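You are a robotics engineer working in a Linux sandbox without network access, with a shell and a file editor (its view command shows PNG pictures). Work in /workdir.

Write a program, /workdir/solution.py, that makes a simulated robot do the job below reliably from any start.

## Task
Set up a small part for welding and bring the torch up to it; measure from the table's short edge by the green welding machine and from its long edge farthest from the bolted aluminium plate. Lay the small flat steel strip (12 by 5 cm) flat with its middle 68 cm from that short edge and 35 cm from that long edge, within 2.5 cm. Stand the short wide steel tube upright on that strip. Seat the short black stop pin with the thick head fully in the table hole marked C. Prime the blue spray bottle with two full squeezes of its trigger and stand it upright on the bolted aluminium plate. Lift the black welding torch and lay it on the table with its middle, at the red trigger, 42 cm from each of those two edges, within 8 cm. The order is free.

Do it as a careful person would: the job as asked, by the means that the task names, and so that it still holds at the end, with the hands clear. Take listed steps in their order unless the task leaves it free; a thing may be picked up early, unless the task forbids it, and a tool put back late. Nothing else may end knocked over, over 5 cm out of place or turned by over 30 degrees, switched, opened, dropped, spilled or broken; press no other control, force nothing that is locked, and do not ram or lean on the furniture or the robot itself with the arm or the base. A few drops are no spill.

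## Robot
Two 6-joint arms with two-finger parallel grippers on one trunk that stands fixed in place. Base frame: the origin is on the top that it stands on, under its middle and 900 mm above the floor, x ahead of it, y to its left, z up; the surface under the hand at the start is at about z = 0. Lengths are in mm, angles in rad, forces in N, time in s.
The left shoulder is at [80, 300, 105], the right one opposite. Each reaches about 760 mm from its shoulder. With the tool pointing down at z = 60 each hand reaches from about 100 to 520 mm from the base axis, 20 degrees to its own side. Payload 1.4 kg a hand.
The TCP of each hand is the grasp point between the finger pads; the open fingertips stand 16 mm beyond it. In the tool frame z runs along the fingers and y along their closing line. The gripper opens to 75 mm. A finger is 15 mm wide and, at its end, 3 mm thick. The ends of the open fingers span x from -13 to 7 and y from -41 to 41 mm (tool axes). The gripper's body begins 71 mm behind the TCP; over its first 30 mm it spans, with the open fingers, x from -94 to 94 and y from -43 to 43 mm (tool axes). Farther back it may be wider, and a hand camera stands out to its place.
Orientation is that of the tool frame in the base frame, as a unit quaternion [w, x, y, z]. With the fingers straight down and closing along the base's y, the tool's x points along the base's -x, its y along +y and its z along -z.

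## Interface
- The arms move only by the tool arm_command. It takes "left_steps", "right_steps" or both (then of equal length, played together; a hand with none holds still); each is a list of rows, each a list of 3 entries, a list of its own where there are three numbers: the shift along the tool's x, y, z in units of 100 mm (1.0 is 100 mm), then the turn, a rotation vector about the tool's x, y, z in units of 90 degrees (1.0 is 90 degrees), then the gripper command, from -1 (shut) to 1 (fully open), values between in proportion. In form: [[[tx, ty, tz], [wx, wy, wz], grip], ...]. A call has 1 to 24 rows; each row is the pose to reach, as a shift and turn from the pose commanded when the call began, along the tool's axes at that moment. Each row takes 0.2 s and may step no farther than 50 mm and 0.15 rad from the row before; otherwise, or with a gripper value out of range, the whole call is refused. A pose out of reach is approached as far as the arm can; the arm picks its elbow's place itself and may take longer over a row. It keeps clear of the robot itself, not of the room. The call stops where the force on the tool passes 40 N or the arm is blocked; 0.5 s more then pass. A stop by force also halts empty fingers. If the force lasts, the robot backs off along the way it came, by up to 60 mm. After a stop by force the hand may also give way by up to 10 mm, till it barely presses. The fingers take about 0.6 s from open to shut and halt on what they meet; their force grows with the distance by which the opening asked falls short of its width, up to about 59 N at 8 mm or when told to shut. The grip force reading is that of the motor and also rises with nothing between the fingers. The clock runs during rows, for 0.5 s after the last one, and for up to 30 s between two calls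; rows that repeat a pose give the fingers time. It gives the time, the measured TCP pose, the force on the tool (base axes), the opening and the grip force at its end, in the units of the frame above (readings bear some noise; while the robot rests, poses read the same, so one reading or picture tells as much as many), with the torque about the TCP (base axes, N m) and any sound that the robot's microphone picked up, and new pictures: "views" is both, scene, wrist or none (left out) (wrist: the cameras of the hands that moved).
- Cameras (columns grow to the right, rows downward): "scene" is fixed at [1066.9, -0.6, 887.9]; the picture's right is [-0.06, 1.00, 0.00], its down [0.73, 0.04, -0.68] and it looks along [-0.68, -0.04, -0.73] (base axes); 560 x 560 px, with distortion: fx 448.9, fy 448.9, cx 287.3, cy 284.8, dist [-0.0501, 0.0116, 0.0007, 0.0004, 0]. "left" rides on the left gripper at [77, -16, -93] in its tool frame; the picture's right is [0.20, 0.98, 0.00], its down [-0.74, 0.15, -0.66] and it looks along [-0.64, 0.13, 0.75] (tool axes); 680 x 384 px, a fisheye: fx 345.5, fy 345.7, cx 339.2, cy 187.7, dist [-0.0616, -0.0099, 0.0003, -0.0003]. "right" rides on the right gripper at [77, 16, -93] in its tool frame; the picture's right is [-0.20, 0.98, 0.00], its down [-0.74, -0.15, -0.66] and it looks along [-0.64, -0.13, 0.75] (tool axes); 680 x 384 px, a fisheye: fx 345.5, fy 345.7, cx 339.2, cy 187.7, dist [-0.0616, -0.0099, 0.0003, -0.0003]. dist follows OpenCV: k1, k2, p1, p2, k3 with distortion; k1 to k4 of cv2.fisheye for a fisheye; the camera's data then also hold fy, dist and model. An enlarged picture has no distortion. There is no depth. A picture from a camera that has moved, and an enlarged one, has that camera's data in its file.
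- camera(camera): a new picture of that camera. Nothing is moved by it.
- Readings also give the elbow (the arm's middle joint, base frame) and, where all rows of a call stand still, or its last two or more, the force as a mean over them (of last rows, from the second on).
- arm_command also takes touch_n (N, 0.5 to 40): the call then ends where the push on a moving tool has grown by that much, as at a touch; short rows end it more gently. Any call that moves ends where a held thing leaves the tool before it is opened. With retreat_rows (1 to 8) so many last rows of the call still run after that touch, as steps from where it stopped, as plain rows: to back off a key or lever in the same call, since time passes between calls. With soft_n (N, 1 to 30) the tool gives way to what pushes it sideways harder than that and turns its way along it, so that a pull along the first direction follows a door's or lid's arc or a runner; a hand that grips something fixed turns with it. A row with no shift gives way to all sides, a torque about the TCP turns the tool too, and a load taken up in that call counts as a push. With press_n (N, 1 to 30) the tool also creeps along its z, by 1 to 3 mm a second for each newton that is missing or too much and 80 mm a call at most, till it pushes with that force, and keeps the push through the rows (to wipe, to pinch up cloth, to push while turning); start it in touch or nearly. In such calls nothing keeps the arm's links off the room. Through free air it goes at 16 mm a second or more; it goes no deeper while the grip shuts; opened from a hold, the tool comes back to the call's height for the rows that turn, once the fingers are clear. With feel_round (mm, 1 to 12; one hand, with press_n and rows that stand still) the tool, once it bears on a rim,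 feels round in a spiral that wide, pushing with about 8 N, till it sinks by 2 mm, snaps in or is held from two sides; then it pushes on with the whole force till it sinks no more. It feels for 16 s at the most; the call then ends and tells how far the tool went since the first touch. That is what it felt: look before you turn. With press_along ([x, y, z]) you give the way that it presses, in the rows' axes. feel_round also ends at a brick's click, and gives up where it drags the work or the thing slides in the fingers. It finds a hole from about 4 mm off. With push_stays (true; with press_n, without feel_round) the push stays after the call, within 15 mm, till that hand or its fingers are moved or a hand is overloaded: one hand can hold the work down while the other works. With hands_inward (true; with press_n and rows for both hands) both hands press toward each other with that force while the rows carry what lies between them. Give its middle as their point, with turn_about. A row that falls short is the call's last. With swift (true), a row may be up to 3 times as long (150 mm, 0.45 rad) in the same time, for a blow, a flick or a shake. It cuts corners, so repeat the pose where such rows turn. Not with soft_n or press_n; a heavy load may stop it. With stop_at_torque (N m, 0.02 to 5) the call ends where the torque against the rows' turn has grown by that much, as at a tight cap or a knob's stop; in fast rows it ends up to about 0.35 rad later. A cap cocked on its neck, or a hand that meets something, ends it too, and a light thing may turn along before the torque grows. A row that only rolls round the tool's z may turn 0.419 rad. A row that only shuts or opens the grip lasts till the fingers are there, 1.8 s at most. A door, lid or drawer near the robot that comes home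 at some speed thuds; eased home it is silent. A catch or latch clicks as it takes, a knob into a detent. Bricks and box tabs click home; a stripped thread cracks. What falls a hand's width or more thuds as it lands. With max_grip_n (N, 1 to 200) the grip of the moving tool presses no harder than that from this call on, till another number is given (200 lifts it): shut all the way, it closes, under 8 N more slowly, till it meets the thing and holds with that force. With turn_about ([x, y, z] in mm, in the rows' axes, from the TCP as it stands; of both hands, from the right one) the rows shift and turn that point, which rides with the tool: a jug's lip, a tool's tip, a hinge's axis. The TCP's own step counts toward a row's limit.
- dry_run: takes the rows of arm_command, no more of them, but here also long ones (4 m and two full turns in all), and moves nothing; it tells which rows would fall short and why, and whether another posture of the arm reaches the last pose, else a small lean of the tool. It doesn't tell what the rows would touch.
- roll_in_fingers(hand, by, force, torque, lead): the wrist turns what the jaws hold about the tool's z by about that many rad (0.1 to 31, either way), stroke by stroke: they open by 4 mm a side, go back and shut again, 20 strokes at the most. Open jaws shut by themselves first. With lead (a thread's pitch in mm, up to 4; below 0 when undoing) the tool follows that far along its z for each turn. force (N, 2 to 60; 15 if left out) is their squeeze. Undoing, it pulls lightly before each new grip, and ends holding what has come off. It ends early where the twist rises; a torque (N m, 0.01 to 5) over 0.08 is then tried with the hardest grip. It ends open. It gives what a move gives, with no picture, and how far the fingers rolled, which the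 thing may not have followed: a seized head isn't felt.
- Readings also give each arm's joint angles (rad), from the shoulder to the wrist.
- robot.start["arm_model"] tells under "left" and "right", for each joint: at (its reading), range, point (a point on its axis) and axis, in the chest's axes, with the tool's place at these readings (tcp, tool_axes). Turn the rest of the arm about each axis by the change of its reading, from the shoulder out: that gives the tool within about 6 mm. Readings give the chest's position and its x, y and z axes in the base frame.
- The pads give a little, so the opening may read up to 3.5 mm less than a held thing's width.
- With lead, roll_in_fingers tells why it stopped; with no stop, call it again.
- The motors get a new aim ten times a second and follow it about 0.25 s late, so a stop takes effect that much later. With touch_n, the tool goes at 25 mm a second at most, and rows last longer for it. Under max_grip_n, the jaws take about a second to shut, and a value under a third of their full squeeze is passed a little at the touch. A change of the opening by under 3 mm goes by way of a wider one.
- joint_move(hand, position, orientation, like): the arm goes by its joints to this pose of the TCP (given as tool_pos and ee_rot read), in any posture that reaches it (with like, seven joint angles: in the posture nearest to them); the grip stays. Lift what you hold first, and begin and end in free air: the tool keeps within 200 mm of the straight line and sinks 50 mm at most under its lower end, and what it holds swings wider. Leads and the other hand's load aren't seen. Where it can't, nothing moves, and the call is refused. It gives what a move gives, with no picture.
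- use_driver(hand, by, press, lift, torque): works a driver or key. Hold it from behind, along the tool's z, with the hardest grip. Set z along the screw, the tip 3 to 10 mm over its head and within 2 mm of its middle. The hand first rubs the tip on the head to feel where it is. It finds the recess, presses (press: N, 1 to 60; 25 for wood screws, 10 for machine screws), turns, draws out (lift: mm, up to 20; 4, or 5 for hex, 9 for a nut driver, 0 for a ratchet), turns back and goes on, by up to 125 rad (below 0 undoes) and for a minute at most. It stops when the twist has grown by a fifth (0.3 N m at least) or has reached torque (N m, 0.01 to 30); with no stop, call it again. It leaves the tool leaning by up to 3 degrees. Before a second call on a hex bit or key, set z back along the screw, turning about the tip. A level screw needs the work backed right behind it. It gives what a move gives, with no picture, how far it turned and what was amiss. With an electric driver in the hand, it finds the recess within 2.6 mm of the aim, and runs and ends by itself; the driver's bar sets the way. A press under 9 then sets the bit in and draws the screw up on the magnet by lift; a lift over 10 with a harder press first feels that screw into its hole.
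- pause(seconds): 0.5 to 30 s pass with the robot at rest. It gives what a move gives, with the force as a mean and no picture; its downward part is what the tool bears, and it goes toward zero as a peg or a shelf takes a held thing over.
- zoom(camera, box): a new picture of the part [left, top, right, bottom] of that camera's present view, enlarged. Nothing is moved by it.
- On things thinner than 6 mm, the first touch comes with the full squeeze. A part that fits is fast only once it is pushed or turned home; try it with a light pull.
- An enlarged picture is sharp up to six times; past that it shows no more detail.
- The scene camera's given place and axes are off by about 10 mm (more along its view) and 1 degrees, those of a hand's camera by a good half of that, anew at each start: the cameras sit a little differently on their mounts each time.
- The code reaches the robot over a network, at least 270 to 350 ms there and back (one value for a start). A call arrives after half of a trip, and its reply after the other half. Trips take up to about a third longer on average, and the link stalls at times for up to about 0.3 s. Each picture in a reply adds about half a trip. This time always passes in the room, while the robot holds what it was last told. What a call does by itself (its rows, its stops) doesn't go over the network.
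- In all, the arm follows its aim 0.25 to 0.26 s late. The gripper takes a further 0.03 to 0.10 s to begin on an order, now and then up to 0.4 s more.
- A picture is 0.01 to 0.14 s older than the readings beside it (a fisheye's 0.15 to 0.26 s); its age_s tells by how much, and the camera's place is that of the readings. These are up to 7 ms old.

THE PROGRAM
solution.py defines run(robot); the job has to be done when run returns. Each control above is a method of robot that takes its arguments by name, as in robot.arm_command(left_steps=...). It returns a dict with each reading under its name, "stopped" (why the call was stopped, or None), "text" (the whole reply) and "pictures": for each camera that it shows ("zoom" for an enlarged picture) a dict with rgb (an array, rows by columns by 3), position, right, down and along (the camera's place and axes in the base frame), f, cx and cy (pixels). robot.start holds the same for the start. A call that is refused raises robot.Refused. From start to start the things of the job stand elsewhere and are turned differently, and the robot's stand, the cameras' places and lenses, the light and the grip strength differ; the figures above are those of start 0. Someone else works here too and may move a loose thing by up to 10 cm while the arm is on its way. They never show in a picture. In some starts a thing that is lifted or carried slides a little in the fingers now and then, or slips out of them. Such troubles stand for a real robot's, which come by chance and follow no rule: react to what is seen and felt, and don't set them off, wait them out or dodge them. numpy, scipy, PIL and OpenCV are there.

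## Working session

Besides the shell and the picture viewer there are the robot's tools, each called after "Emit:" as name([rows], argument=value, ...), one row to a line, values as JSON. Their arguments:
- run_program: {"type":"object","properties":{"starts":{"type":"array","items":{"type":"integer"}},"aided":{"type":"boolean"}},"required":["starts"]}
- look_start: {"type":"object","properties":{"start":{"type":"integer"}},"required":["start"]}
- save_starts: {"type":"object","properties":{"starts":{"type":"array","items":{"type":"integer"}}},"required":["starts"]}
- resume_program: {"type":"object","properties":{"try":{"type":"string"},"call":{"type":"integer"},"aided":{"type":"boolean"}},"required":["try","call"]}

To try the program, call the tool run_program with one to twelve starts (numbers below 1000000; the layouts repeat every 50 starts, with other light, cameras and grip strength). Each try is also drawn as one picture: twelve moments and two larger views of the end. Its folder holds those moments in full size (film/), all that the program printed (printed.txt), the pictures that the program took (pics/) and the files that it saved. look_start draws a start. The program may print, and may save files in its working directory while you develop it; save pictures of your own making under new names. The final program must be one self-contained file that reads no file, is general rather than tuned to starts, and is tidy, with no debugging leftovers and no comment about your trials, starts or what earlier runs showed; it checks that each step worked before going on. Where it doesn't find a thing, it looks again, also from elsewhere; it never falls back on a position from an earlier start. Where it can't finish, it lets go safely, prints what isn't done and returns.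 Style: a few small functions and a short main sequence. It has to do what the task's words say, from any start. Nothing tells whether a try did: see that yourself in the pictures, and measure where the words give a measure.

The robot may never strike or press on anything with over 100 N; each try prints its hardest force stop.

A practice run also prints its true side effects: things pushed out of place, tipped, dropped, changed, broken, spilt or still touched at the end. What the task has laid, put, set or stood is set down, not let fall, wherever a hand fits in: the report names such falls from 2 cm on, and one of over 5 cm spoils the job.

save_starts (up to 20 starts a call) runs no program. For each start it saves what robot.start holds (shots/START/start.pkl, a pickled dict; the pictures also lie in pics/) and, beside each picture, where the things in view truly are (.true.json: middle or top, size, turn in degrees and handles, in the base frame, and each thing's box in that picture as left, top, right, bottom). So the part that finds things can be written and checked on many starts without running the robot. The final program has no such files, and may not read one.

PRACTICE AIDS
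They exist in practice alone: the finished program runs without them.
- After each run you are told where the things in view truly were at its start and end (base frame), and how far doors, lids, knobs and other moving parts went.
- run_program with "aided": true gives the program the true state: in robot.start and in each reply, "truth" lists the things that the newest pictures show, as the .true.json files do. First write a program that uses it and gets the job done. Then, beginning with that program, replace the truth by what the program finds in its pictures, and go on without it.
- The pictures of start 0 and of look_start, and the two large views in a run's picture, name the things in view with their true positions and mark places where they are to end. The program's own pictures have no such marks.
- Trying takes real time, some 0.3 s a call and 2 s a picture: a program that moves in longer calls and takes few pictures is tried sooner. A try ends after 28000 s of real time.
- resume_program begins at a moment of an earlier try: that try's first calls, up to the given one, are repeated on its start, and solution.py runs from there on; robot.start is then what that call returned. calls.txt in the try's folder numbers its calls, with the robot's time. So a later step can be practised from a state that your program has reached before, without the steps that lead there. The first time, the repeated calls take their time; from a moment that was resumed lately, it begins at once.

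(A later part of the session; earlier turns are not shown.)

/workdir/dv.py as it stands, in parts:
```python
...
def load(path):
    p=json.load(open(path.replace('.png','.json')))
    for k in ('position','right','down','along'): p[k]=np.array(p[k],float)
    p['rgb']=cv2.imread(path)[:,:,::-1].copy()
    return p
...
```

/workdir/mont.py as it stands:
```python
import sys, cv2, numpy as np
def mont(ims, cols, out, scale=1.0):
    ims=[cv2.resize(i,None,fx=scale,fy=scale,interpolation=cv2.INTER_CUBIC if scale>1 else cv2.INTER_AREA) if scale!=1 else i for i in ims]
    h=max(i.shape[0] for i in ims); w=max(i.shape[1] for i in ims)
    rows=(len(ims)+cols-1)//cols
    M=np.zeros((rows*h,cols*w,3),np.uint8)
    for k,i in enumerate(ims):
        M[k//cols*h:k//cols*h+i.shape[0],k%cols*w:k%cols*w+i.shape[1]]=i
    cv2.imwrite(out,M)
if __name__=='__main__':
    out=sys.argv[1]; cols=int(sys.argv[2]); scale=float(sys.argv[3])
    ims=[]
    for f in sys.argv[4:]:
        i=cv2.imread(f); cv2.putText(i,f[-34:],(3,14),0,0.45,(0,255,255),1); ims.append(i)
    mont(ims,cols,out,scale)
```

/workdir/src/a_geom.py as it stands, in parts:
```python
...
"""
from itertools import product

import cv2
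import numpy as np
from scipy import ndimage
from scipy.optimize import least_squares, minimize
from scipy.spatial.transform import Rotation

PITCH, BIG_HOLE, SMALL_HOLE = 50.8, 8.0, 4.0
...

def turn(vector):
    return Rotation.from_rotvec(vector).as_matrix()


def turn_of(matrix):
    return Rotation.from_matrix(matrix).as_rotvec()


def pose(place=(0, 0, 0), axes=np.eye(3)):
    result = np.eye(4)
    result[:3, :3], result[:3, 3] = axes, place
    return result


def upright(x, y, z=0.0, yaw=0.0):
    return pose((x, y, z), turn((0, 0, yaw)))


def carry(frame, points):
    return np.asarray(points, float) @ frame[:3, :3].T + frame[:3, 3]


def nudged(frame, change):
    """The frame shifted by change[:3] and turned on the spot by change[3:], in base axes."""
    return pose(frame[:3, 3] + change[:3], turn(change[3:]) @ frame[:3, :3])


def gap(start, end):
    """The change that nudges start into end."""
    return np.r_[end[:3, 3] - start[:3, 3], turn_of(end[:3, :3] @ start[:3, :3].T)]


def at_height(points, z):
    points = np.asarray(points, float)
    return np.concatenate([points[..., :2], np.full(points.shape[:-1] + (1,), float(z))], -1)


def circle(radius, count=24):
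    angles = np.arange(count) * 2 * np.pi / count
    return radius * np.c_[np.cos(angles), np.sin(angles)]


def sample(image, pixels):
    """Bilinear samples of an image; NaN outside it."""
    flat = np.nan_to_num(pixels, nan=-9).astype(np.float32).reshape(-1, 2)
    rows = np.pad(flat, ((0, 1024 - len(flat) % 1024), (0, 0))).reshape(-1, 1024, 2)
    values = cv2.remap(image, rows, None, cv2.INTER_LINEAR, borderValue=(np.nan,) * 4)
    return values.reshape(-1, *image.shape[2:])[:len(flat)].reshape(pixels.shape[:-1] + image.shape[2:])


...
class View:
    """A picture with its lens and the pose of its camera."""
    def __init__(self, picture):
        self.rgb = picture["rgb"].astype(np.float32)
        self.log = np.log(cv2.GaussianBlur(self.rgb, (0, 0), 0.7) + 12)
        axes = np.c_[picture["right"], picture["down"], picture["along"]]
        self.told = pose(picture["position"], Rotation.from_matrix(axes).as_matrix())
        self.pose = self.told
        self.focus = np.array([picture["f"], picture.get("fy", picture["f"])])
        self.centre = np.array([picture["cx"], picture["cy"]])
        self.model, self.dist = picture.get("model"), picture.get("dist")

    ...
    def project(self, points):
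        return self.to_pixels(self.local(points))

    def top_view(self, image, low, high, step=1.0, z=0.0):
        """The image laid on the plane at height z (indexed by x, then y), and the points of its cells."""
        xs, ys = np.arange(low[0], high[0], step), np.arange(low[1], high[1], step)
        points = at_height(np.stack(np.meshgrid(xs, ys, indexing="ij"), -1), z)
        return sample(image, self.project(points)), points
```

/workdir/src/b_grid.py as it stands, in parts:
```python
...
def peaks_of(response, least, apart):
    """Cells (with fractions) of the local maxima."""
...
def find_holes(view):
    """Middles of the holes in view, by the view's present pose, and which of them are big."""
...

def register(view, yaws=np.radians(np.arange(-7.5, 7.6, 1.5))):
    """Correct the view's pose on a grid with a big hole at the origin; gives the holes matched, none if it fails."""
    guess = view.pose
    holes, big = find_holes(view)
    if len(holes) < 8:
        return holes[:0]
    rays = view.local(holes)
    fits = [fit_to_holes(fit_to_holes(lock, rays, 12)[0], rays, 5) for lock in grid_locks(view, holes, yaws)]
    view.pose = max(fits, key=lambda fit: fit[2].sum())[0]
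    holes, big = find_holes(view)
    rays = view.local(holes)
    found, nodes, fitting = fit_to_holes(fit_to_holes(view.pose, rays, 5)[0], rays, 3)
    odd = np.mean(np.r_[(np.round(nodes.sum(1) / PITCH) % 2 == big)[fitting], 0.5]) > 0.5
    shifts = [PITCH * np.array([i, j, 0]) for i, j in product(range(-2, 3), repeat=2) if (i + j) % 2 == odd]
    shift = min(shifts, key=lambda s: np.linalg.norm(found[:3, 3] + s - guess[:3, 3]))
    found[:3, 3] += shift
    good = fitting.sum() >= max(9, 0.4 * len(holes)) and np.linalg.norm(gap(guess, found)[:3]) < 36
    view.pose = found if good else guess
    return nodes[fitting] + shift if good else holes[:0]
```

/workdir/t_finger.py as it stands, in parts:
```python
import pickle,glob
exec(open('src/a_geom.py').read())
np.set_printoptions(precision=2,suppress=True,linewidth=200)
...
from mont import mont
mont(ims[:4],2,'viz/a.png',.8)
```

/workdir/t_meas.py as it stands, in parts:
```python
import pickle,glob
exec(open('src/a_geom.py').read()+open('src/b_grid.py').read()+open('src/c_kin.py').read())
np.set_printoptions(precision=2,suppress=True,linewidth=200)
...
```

```bash
cd /workdir
python3 - <<'E'
s=open('src/a_geom.py').read()
a=s.index('def turn(vector)'); b=s.index('def at_height')
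s=s[:a]+'''def turn(vector):
    vector = np.asarray(vector, float)
    return Rotation.from_rotvec(vector.reshape(-1, 3)).as_matrix().reshape(vector.shape + (3,))


def turn_of(matrix):
    return Rotation.from_matrix(matrix.reshape(-1, 3, 3)).as_rotvec().reshape(matrix.shape[:-1])


def pose(place=(0, 0, 0), axes=np.eye(3)):
    result = np.zeros(np.broadcast_shapes(np.shape(place)[:-1], np.shape(axes)[:-2]) + (4, 4))
    result[..., :3, :3], result[..., :3, 3], result[..., 3, 3] = axes, place, 1
    return result


def upright(x, y, z=0.0, yaw=0.0):
    return pose((x, y, z), turn((0, 0, yaw)))


def yaw_of(frame):
    return np.arctan2(frame[1, 0], frame[0, 0])


def carry(frame, points):
    """Points of a frame, or of many frames, in the frame outside it."""
    points = np.asarray(points, float)
    origin = frame[..., :3, 3]
    return points @ frame[..., :3, :3].swapaxes(-1, -2) + (origin[..., None, :] if points.ndim > 1 else origin)


def nudged(frame, change):
    """The frame shifted by change[:3] and turned on the spot by change[3:], in outer axes."""
    change = np.asarray(change, float)
    return pose(frame[..., :3, 3] + change[..., :3], turn(change[..., 3:]) @ frame[..., :3, :3])


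def raised(frame, height):
    return pose((0, 0, height)) @ frame


def gap(start, end):
    """The change that nudges start into end."""
    spin = end[..., :3, :3] @ start[..., :3, :3].swapaxes(-1, -2)
    return np.concatenate([end[..., :3, 3] - start[..., :3, 3], turn_of(spin)], -1)


def length(vectors):
    return np.linalg.norm(vectors, axis=-1)


def unit(vectors):
    return vectors / (length(vectors)[..., None] + 1e-12)


'''+s[b:]
s=s.replace('from scipy.optimize import least_squares, minimize\n','from scipy.optimize import least_squares\nfrom scipy.spatial import ConvexHull\n').replace('import numpy as np\n','import numpy as np\nfrom numpy.linalg import inv\n')
open('src/a_geom.py','w').write(s)
s=open('src/b_grid.py').read()
s=s.replace('def register(view, yaws=np.radians(np.arange(-7.5, 7.6, 1.5))):','def register(view, most_yaw=7.5, most_shift=36):').replace('    guess = view.pose\n    holes, big = find_holes(view)\n    if','    guess, yaws = view.pose, np.radians(np.arange(-most_yaw, most_yaw + 0.1, 1.5))\n    holes, big = find_holes(view)\n    if').replace('np.linalg.norm(gap(guess, found)[:3]) < 36','length(gap(guess, found)[:3]) < most_shift')
open('src/b_grid.py','w').write(s)
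E
cat > src/c_kin.py <<'E'


# ---------------------------------------------------------------- the robot's build

LINKS = np.array([(20, 0, 105), (0, 0, 264), (-60, 0, 245), (0, 0, 74), (0, 0, 0), (43.5, 0, 166.5)])
JOINT_AXES = np.eye(3)[[2, 1, 1, 1, 0, 2]]
JOINT_LOW = np.array([-2.5, -1.53, 0.04, -1.535, -1.535, -2.055])
JOINT_HIGH = np.array([2.5, 2.05, 3.05, 1.535, 1.535, 2.055])
WIDE_OPEN, FINGERTIP = 75.0, 16.0
# One finger as its camera sees it, with y counted outward from the pad.
FINGER_OUTLINE = np.array([(7, 18, -40), (7, 11.5, -25), (7, 6.3, -10), (7, 4.8, 0), (7, 3.3, 8), (7, 2.2, 13.5),
                           (4.5, 2.6, 16), (-3.5, 0.5, 16), (-8, 0, 8), (-15, 0, 0), (-22.1, 0, -10), (-30.2, 0, -22)])
# Slices of one finger: z, the x of its slanted edge, its thickness.
FINGER_SLICES = [(14.5, -6, 3), (8, -12, 3.6), (0, -19, 5), (-10, -28, 7), (-22, -40, 12), (-36, -58, 18), (-52, -97, 27)]


def links(joints):
    """Poses of the arm's links from its foot out, for one or many sets of joint angles; the last is the tool's."""
    spins = turn(JOINT_AXES * np.asarray(joints)[..., None])
    frames = pose((spins @ LINKS[..., None])[..., 0], spins)
    for k in range(1, 6):
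        frames[..., k, :, :] = frames[..., k - 1, :, :] @ frames[..., k, :, :]
    return frames


def joints_for(tool):
    """Joint angles that reach a tool pose (given from the arm's foot) with the elbow up."""
    x, y, z = np.moveaxis(carry(tool, -LINKS[5]), -1, 0)
    swing = np.arctan2(y, x)
    axes = turn(-swing[..., None] * JOINT_AXES[0]) @ tool[..., :3, :3]
    pitch = np.arctan2(axes[..., 0, 2], axes[..., 2, 2]) % (2 * np.pi)
    bend = -np.arcsin(np.clip(axes[..., 1, 2], -1, 1))
    roll = np.arctan2(axes[..., 1, 0], axes[..., 1, 1])
    out = np.hypot(x, y) - LINKS[0, 0] - LINKS[3, 2] * np.sin(pitch)
    up = z - LINKS[0, 2] - LINKS[3, 2] * np.cos(pitch)
    upper, fore = length(LINKS[1:3])
    cosine = np.clip((out ** 2 + up ** 2 - upper ** 2 - fore ** 2) / (2 * upper * fore), -1, 1)
    fold = np.arccos(cosine)
    shoulder = np.arctan2(out, up) - np.arctan2(fore * np.sin(fold), upper + fore * cosine)
    elbow = fold - np.arctan2(LINKS[2, 0], LINKS[2, 2])
    return np.stack([swing, shoulder, elbow, pitch - shoulder - elbow, bend, roll], -1)


def joint_room(joints):
    """How far the joints are from their ends, and the elbow from being stretched."""
    return np.minimum(np.minimum(joints - JOINT_LOW, JOINT_HIGH - joints).min(-1), joints[..., 2] - 0.5)


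def gravity_torques(frames, load):
    """Rough torques (N m) about the joints that bear the weight of the hand and of its load (kg)."""
    tool = frames[..., 5, :, :]
    torques = np.zeros(frames.shape[:-2])
    for mass, place in ((1.0, carry(tool, (-43, 0, -110))), (load, tool[..., :3, 3])):
        for k in range(1, 5):
            moment = np.cross(place - frames[..., k - 1, :3, 3], (0, 0, -0.00981 * mass))
            torques[..., k] += (moment * (frames[..., k, :3, :3] @ JOINT_AXES[k])).sum(-1)
    return torques


def tool_axes(heading, lean=0.0):
    """Fingers down and closing across the heading, then leaned so that they point along it."""
    return turn((0, 0, heading)) @ turn((0, np.pi - lean, 0))


def hand_balls(side, opening):
    """Balls (x, y, z, radius) in the tool frame that fill the fingers, the gripper and its camera."""
    balls = [(78, -16 * side, -94, 22), (45, -10 * side, -104, 14), (15, -5 * side, -112, 14)]
    balls += [(-43.5, 0, z, 33) for z in (-105, -135, -165)] + [(-84, 0, -95, 18)]
    balls += [(x, y, -74, 15) for x in (-82, -57, -31, -6) for y in (-33, -11, 11, 33)]
    for (z, edge, thick), sign in product(FINGER_SLICES, (-1, 1)):
        xs = np.linspace(edge + thick / 2, 7 - thick / 2, 2 + int((7 - edge - thick) / max(thick, 8)))
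        balls += [(x, sign * (opening + thick) / 2, z, thick / 2) for x in xs]
    return np.array(balls, float)


def arm_balls(frames):
    """Balls that fill the wrist and the forearm, for one or many postures."""
    wrist = carry(frames[..., 3, :, :], [(-70, 0, 0), (-45, 0, 25), (0, 0, -74)])
    forearm = carry(frames[..., 2, :, :], [(0, 0, -60), (0, 0, -120), (0, 0, -180)])
    return np.concatenate([wrist, forearm], -2), np.array([40, 34, 44, 34, 34, 34])


def to_segment(points, start, end):
    along = (end - start)[..., None, :]
    points = points - start[..., None, :]
    share = np.clip((points * along).sum(-1) / (along ** 2).sum(-1), 0, 1)
    return length(points - share[..., None] * along)
E
cat > src/d_things.py <<'E'


# ---------------------------------------------------------------- the things

# Weights on log R, G, B that make a thing stand out from the table.
DARK, BLUE, STEEL, RED, ORANGE, PALE = np.array(
    [(-0.33, -0.33, -0.33), (-1, 0.2, 0.8), (-1.6, -0.3, 1.6), (1, -1, 0), (1, 0, -1), (0, 0, 0)], np.float32)
FLAT = np.eye(6)[[0, 1, 5]]


def lathe(*rings, power=2.0):
    """Points of a body of rings, each (z, radius) or (z, half length, half width)."""
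    ring = circle(1, 28)
    ring = np.sign(ring) * np.abs(ring) ** (2 / power)
    return np.concatenate([at_height(ring * radii, z) for z, *radii in rings])


def slab(profile, width):
    """Points of a prism across y with this (x, z) profile."""
    return np.array([(x, y, z) for x, z in profile for y in (-width / 2, width / 2)], float)


def block(x0, x1, width, z0, z1):
    return slab(product((x0, x1), (z0, z1)), width)


def laid(points, z, x=0.0, y=0.0, yaw=0.0):
    """Points of a body along z, laid along x at this height."""
    return carry(upright(x, y, z, yaw) @ pose(axes=turn((0, np.pi / 2, 0))), points)


class Thing:
    """A body of convex parts, each with its colour cue, and where it is believed to be."""

    def __init__(self, name, parts, probes=(), period=2 * np.pi, mass=0.0, lying=()):
        self.name, self.parts, self.period, self.mass = name, parts, period, mass
        self.probes = probes
        self.rests = [np.eye(4), *lying]
        self.points = np.concatenate([points for points, _ in parts])
        self.faces = [np.unique(ConvexHull(points).equations.round(4), axis=0) for points, _ in parts]
        self.middle = (self.points.min(0) + self.points.max(0)) / 2
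        self.radius = length(self.points - self.middle).max()
        self.pose = None

    def distance(self, points, frame=None):
        """Distance of points from the body; a lower bound where it is large."""
        local = carry(inv(self.pose if frame is None else frame), points.reshape(-1, 3))
        result = length(local - self.middle) - self.radius
        near = result < 80
        if near.any():
            close = local[near]
            result[near] = np.min([(close @ f[:, :3].T + f[:, 3]).max(1) for f in self.faces], 0)
        return result.reshape(points.shape[:-1])

    def place(self):
        return carry(self.pose, self.middle)

    def stands(self):
        return self.pose[2, 2] > 0.9


def make_things():
    on_side = turn((0, np.pi / 2, 0))
    strip = Thing("strip", [(block(-60, 60, 50, 0, 6), STEEL)],
                  [(STEEL, list(product((-50, -25, 0, 25, 50), (-16, 0, 16), (5,))))], np.pi, 0.28)
    tube = Thing("tube", [(lathe((0, 19), (30, 19)), DARK)],
                 [(DARK, lathe((10, 12), (25, 12))[::5])], 0, 0.07, [pose((-15, 0, 19), on_side)])
    pin = Thing("pin", [(lathe((21, 11.5), (22, 12.3), (62.5, 12.3), (64, 11)), DARK),
                        (lathe((0, 6.5), (1.5, 7.6), (21, 7.6)), DARK)],
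                [(DARK, np.r_[lathe((30, 7), (55, 7))[::7], [(0, 0, 10), (0, 0, 20), (0, 0, 40)]])], 0, 0.19,
                [pose((-40, 0, 12.3), on_side)])
    bottle = Thing("bottle", [
        (lathe((0, 38, 23), (5, 41, 26), (72, 41, 26), (88, 38.5, 24.5), (100, 33, 21.5), power=2.6), BLUE),
        (lathe((100, 33, 21.5), (120, 22, 16.5), (135, 15, 14), power=2.2), BLUE),
        (lathe((135, 13.7), (194, 13.3)), BLUE),
        (lathe((164, 16.3), (183, 16.3)), BLUE),
        (slab([(-32, 211), (-25, 221), (42, 224.5), (44, 205), (10, 194), (-16, 192.5)], 23), PALE),
        (slab([(-38, 185), (-32, 211), (-16, 192.5), (-32, 182)], 23), PALE),
        (block(44, 58, 16, 208, 223), BLUE),
        (slab([(31, 201), (40, 203), (47, 176), (40, 178)], 14), BLUE),
        (slab([(47, 176), (40, 178), (38, 157), (44, 157)], 14), BLUE)],
        [(BLUE, [(x, 0, 85) for x in (-32, -16, 0, 16, 32)] + [(0, 0, z) for z in (10, 110, 130, 150, 175)]
          + [(-32, 0, 10), (32, 0, 10), (51, 0, 215), (42, 0, 165), (41, 0, 185)])],
        mass=0.5, lying=[pose((-70, 0, 26), on_side @ turn((0, 0, s * np.pi / 2))) for s in (-1, 1)])
    torch = Thing("torch", [
        (laid(lathe((-52, 17), (0, 16.5), (62, 14), (94, 13)), 17), DARK),
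        (laid(lathe((-110, 12), (-52, 14.5)), 17), DARK),
        (np.array([(x, y, z) for x, y in ((34, 17), (34, 27), (84, 22), (84, 12)) for z in (11, 23)], float), RED),
        (laid(lathe((0, 12), (45, 12), (68, 8)), 17, 198, 31, 0.8), ORANGE)],
        [(DARK, [(x, 0, 20) for x in range(-90, 91, 30)]), (RED, [(45, 22, 20), (70, 19, 20)]),
         (ORANGE, [(212, 46, 20), (230, 64, 20)])], mass=0.6)
    pendant = Thing("pendant", [(block(-66, 66, 155, 0, 60), DARK)],
                    [(DARK, list(product((-55, 0, 55), (-65, 0, 65), (10, 50))))], np.pi)
    return {thing.name: thing for thing in (strip, tube, pin, bottle, torch, pendant)}
E
cat > src/e_see.py <<'E'


# ---------------------------------------------------------------- finding things in pictures

def seen_from(eye, points):
    """A flat projection that suits these points, and the indices of their outline in it."""
    ahead = unit(points.mean(0) - eye)
    across = unit(np.cross(ahead, (0.31, 0.57, 0.76)))
    basis = np.c_[across, np.cross(ahead, across)]

    def flatten(others):
        return 100 * (others - eye) @ basis / np.maximum((others - eye) @ ahead, 1)[:, None]

    return flatten, ConvexHull(flatten(points)).vertices


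def outline(view, thing, frame):
    """Points on the thing's outline (its own axes), the way the outline runs there, and their colour cues."""
    eye = carry(inv(frame), view.pose[:3, 3])
    hulls = [seen_from(eye, points) for points, _ in thing.parts]
    found = []
    for k, ((points, cue), (_, order)) in enumerate(zip(thing.parts, hulls)):
        sides = np.roll(points[order], -1, 0) - points[order]
        ends = np.cumsum(length(sides))
        marks = np.arange(1.0, ends[-1], np.clip(ends[-1] / 70, 2, 5))
        side = np.searchsorted(ends, marks)
        spots = points[order][side] + sides[side] - unit(sides[side]) * (ends[side] - marks)[:, None]
        shown = np.ones(len(spots), bool)
        for (others, _), (flatten, corners) in list(zip(thing.parts, hulls))[:k] + list(zip(thing.parts, hulls))[k + 1:]:
            polygon = flatten(others[corners]).astype(np.float32)
            shown &= np.array([cv2.pointPolygonTest(polygon, spot, True) < -0.3 for spot in flatten(spots).tolist()])
        found.append(np.c_[spots, unit(sides[side]), np.tile(cue, (len(spots), 1))][shown])
    return np.split(np.concatenate(found), 3, axis=1)


def edge_normals(view, points, ways):
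    """Pixels of outline points and the outward normals there."""
    pixels = view.project(points)
    along = unit(view.project(points + 0.1 * ways) - pixels)
    return pixels, np.c_[along[:, 1], -along[:, 0]]


def nearest_edges(image, pixels, normals, cues, reach):
    """For each outline pixel: how far out the best edge lies, and its strength (NaN where it is hidden)."""
    steps = np.linspace(-reach, reach, 2 * int(2 * reach) + 1)
    spots = pixels[:, None] + normals[:, None] * steps[:, None]
    slopes = sample(image, spots - normals[:, None]) - sample(image, spots + normals[:, None])
    strength = np.where(cues.any(1)[:, None], (slopes * cues[:, None]).sum(2), length(slopes) * 0.58)
    weighted = np.nan_to_num(strength) * np.exp(-0.5 * (steps / reach) ** 2)
    best = np.clip(weighted.argmax(1), 1, len(steps) - 2)
    rows = np.arange(len(best))
    before, peak, after = (np.nan_to_num(strength[rows, best + k]) for k in (-1, 0, 1))
    fraction = np.clip(0.5 * (before - after) / np.minimum(before + after - 2 * peak, -1e-6), -1, 1)
    return steps[best] + fraction * (steps[1] - steps[0]), np.where(np.isnan(strength).any(1), np.nan, peak)


def trace(view, thing, frame, reach):
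    """The outline's points with the edges found within reach (mm) of them: pixels, normals, weights, offsets (mm)."""
    points, ways, cues = outline(view, thing, frame)
    pixels, normals = edge_normals(view, carry(frame, points), ways @ frame[:3, :3].T)
    scale = view.focus[0] / np.median(length(view.local(carry(frame, points))))
    offsets, strengths = nearest_edges(view.log, pixels, normals, cues, max(reach * scale, 2))
    shown = np.isfinite(strengths)
    weights = np.clip((strengths[shown] - 0.03) / 0.12, 0, 1)
    return points[shown], (pixels + normals * offsets[:, None])[shown], normals[shown], weights, offsets[shown] / scale


def fit_outline(thing, frame, views, free=FLAT, reaches=(8, 5, 3, 2)):
    """Move the frame along the free directions until the thing's outline lies on edges in the views."""
    start, amounts = frame, np.zeros(len(free))
    spread = np.where(free[:, :3].any(1), 15, 0.15)
    for reach in reaches:
        traces = [trace(view, thing, frame, reach) for view in views]

        def misses(trial):
            moved = nudged(start, trial * spread @ free)
            return np.concatenate([np.nan_to_num(((view.project(carry(moved, points)) - edges) * normals).sum(1)) * weights
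                                   for view, (points, edges, normals, weights, _) in zip(views, traces)] + [trial])

        amounts = least_squares(misses, amounts, loss="cauchy", f_scale=reach / 2, max_nfev=12).x
        frame = nudged(start, amounts * spread @ free)
    return frame


def support(thing, frame, views):
    """The share of the thing's visible outline that lies on an edge of its colour."""
    traces = [trace(view, thing, frame, 3) for view in views]
    hits = np.concatenate([weights * np.exp(-0.5 * (offsets / 1.3) ** 2) for *_, weights, offsets in traces])
    return hits.sum() / (len(hits) + 8)


def likely_places(thing, views, low, high, rests, count, step=4.0):
    """Poses within a rectangle of the table at which the thing's colours show in the views."""
    border = int((thing.radius + 70) / step)
    layers = {}

    def shifted(view, cue, point):
        key = id(view), tuple(cue), round(point[2] / 5)
        if key not in layers:
            image = np.clip(view.log @ cue - view.table_colour @ cue, -0.2, 1.0)
            layers[key] = view.top_view(image, low - border * step, high + border * step, step, 5 * key[2])[0]
        i, j = np.clip(np.round(point[:2] / step).astype(int), 1 - border, border - 1)
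        return layers[key][border + i:i - border, border + j:j - border]

    found = []
    for rest in rests:
        period = thing.period if rest[2, 2] > 0.9 else 2 * np.pi
        for yaw in np.arange(0, max(period, 0.1), np.pi / 18 if thing.radius > 50 else np.pi / 9):
            frame = upright(0, 0, 0, yaw) @ rest
            score = np.mean([probe_score(shifted, views, cue, carry(frame, points)) for cue, points in thing.probes], 0)
            for cell in peaks_of(score, 0.05, 7):
                found.append((score[tuple(cell.round().astype(int))], upright(*(low + cell * step)) @ frame))
    chosen = []
    for _, frame in sorted(found, key=lambda entry: -entry[0]):
        if len(chosen) < count and all(differs(thing, frame, other) > 14 for other in chosen):
            chosen.append(frame)
    return chosen


def probe_score(shifted, views, cue, points):
    """Map of how much more the colour cue shows at these points than round about them."""
    spread = (points[:, :2] @ circle(1, 12).T).argmax(0)
    around = at_height(points[spread, :2] + circle(20, 12), 0)
    inside = np.array([[shifted(view, cue, point) for point in points] for view in views])
    outside = np.array([[shifted(view, cue, point) for point in around] for view in views])
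    level = np.sort(np.nan_to_num(outside, nan=0.1), 1)[:, 7:8]
    return np.nansum(inside - level, (0, 1)) / np.maximum(np.isfinite(inside).sum((0, 1)), 0.7 * inside[..., 0, 0].size)


def differs(thing, one, other):
    """How far (mm) the thing's surface lies apart in two poses."""
    return thing.distance(carry(one, thing.points), other).max()


def search(thing, views, low, high, rests, count=5):
    """The best-supported pose of the thing within a rectangle, and its support."""
    best = None, 0.0
    for guess in likely_places(thing, views, np.asarray(low, float), np.asarray(high, float), rests, count):
        frame = fit_outline(thing, guess, views)
        best = max(best, (frame, support(thing, frame, views)), key=lambda entry: entry[1])
    return best


def finger_outline(opening):
    """Points along the outlines of both fingers, and the way that the outline runs there."""
    sides = np.diff(FINGER_OUTLINE, axis=0)
    points = (FINGER_OUTLINE[:-1, None] + sides[:, None] * np.linspace(0.1, 0.9, 4)[:, None]).reshape(-1, 3)
    points, ways = points + (0, opening / 2, 0), unit(np.repeat(sides, 4, 0))
    return np.r_[points, points * (1, -1, 1)], np.r_[-ways, ways * (1, -1, 1)]


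def fit_mount(views, told):
    """The camera's true pose on the hand, from the outlines of the open fingers in its pictures."""
    lens = copy(views[0])
    image = np.mean([view.whole for view in views], 0)
    points, ways = finger_outline(WIDE_OPEN)
    lens.pose = told
    _, normals = edge_normals(lens, points, ways)
    shifts = np.array(list(product(np.arange(-24, 24.1, 1.5), repeat=3)))
    pixels = lens.project(points[::3] - shifts[:, None])
    grey = image.mean(2)
    contrast = sample(grey, pixels + 3 * normals[::3]) - sample(grey, pixels - 3 * normals[::3])
    change = np.r_[shifts[np.clip(np.nan_to_num(contrast), -0.3, 0.4).sum(1).argmax()], 0, 0, 0]
    spread = np.array([7, 7, 7, 0.006, 0.006, 0.006])
    for reach in (5, 3, 2, 2):
        lens.pose = nudged(told, change)
        pixels, normals = edge_normals(lens, points, ways)
        offsets, strengths = nearest_edges(image, pixels, normals, np.tile(DARK, (len(points), 1)), reach)

        def misses(trial):
            lens.pose = nudged(told, trial)
            return np.r_[(((lens.project(points) - pixels) * normals).sum(1) - offsets) * (strengths > 0.06), trial / spread]

        change = least_squares(misses, change, loss="soft_l1", x_scale=spread).x
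    return nudged(told, change), np.mean((strengths > 0.06) & (np.abs(offsets) < 1))
E
sed -i 's/^from itertools import product/from copy import copy\nfrom itertools import product/' src/a_geom.py
python3 - <<'E'
s=open('/workdir/src/a_geom.py').read()
s=s.replace('''        self.rgb = picture["rgb"].astype(np.float32)
        self.log = np.log(cv2.GaussianBlur(self.rgb, (0, 0), 0.7) + 12)
''','''        self.whole = np.log(cv2.GaussianBlur(picture["rgb"].astype(np.float32), (0, 0), 0.7) + 12)
        self.log = self.whole.copy()
        self.table_colour = np.median(self.log.reshape(-1, 3), 0)
''')
s+='''
    def hide(self, centres, radii):
        """Leave out of the picture what these balls cover."""
        mask = np.zeros(self.log.shape[:2], np.uint8)
        sight = unit(centres - self.pose[:3, 3])
        across = unit(np.cross(sight, (0.31, 0.57, 0.76)))
        rims = circle(1, 12) @ np.stack([across, np.cross(sight, across)], 1) * radii[:, None, None]
        for rim in self.project(centres[:, None] + rims):
            rim = rim[np.isfinite(rim).all(1)]
            if len(rim) > 2:
                cv2.fillConvexPoly(mask, rim.round().astype(np.int32), 1)
        self.log[mask > 0] = np.nan
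'''
open('/workdir/src/a_geom.py','w').write(s)
E
cat > t_over.py <<'E'
import pickle,glob
exec(''.join(open(f'src/{n}.py').read() for n in ('a_geom','b_grid','c_kin','d_things','e_see')))
np.set_printoptions(precision=2,suppress=True,linewidth=200)
log=pickle.load(open('runs/008_start0/log.pkl','rb'))
G=upright(331.8,-187.4)
def reg(v):
    v.pose=inv(G)@v.told; m=register(v); v.pose=G@v.pose; return len(m)
T=make_things(); Z=[]
for e in log:
    v=View(e['pic']); reg(v); zs=[v]; v.rgb=e['pic']['rgb']
    for z in e['zooms']:
        w=View(z); w.pose=v.pose; w.rgb=z['rgb']; zs.append(w)
    Z.append(zs)
def draw(v,th,F,k=1):
    im=cv2.resize(np.uint8(255*(v.rgb/255)**.7),None,fx=k,fy=k,interpolation=cv2.INTER_CUBIC); p,w,c=outline(v,th,F); px,nr=edge_normals(v,carry(F,p),w@F[:3,:3].T)
    for a,n in zip(px,nr):
        if np.isfinite(a+n).all(): a=(a+.5)*k-.5; cv2.line(im,tuple((a*16).astype(int).tolist()),tuple(((a+n*3)*16).astype(int).tolist()),(0,255,0),1,cv2.LINE_AA,4)
    return im[:,:,::-1]
ims=[]
F=fit_outline(T['bottle'],upright(430,-209,0,np.pi/2),[Z[0][2],Z[1][2]]); print(F[:3,3],np.degrees(yaw_of(F)),support(T['bottle'],F,[Z[0][2],Z[1][2]]))
ims+=[draw(Z[0][2],T['bottle'],F),draw(Z[1][2],T['bottle'],F)]
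F=fit_outline(T['torch'],upright(458,141,0,np.radians(-107)),[Z[3][0]]); print(F[:3,3],np.degrees(yaw_of(F)),support(T['torch'],F,[Z[3][0]]))
ims+=[draw(Z[3][0],T['torch'],F,2)[:680,100:780]]
F=fit_outline(T['pin'],upright(232,2),[Z[2][0]]); print(F[:3,3],support(T['pin'],F,[Z[2][0]])); ims+=[draw(Z[2][1],T['pin'],F)]
F=fit_outline(T['tube'],upright(179,-205),[Z[2][2]]); print(F[:3,3],support(T['tube'],F,[Z[2][2]])); ims+=[draw(Z[2][2],T['tube'],F)]
F=fit_outline(T['pendant'],upright(228,-375,0,.03),[Z[2][0]]); print(F[:3,3],support(T['pendant'],F,[Z[2][0]])); ims+=[draw(Z[2][0],T['pendant'],F,2)[:680,400:1080]]
from mont import mont
mont(ims,3,'viz/a.png',.8)
E
python3 t_over.py
```

```text
[ 431.85 -209.87    0.  ] 92.16220404314744 0.6949093338135518
[453.91 134.32   0.  ] -105.69202662925416 0.26906170364616294
[229.81  -1.12   0.  ] 0.7393480894426835
[ 177.81 -210.41    0.  ] 0.6548595643684225
[ 229.91 -397.29    0.  ] 0.26739780538834323
```

View /workdir/viz/a.png

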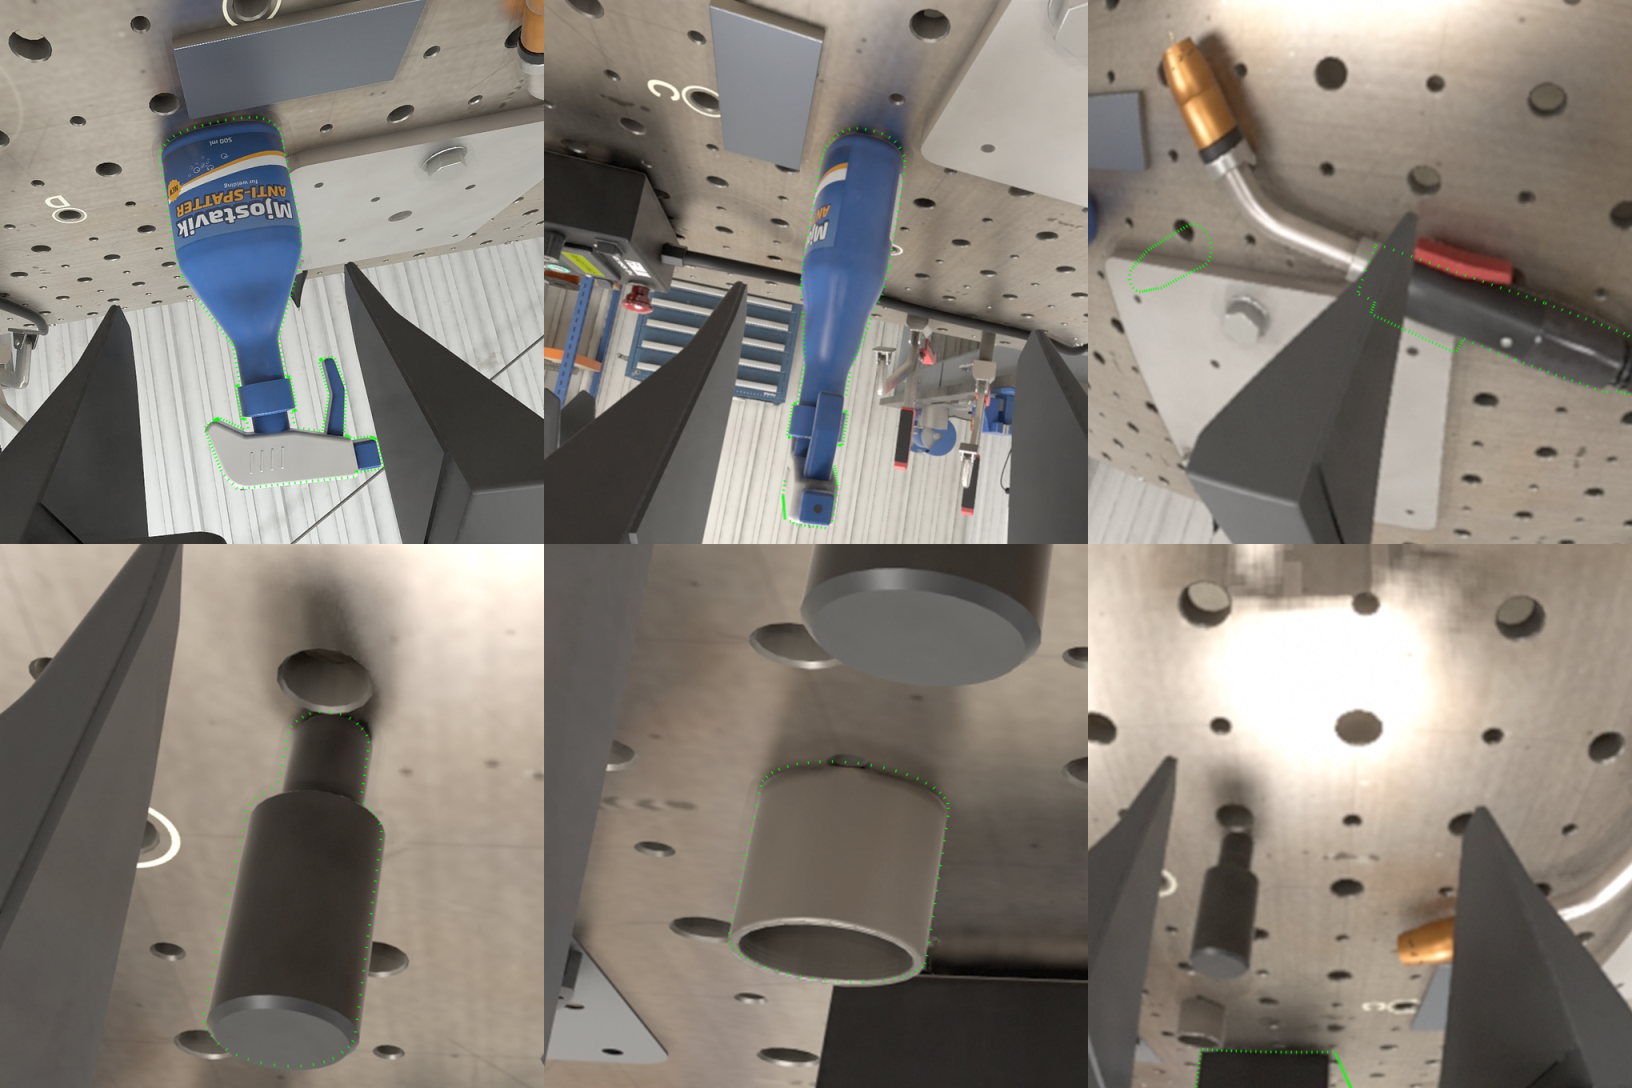

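```bash
cd /workdir && ls && ls src runs && wc -l src/*
```

```text
dv.py
mont.py
pics
runs
shots
solution.py
src
start0
t_det.py
t_finger.py
t_grip.py
t_meas.py
t_model.py
t_over.py
t_reg.py
viz
runs:
002_start1
004_start0
005_start20
005_start25
005_start4
006_start1
007_start1
008_start0

src:
a_geom.py
b_grid.py
c_kin.py
d_things.py
e_see.py
x_exp.py
  152 src/a_geom.py
  103 src/b_grid.py
   87 src/c_kin.py
   94 src/d_things.py
  175 src/e_see.py
   47 src/x_exp.py
  658 total
```

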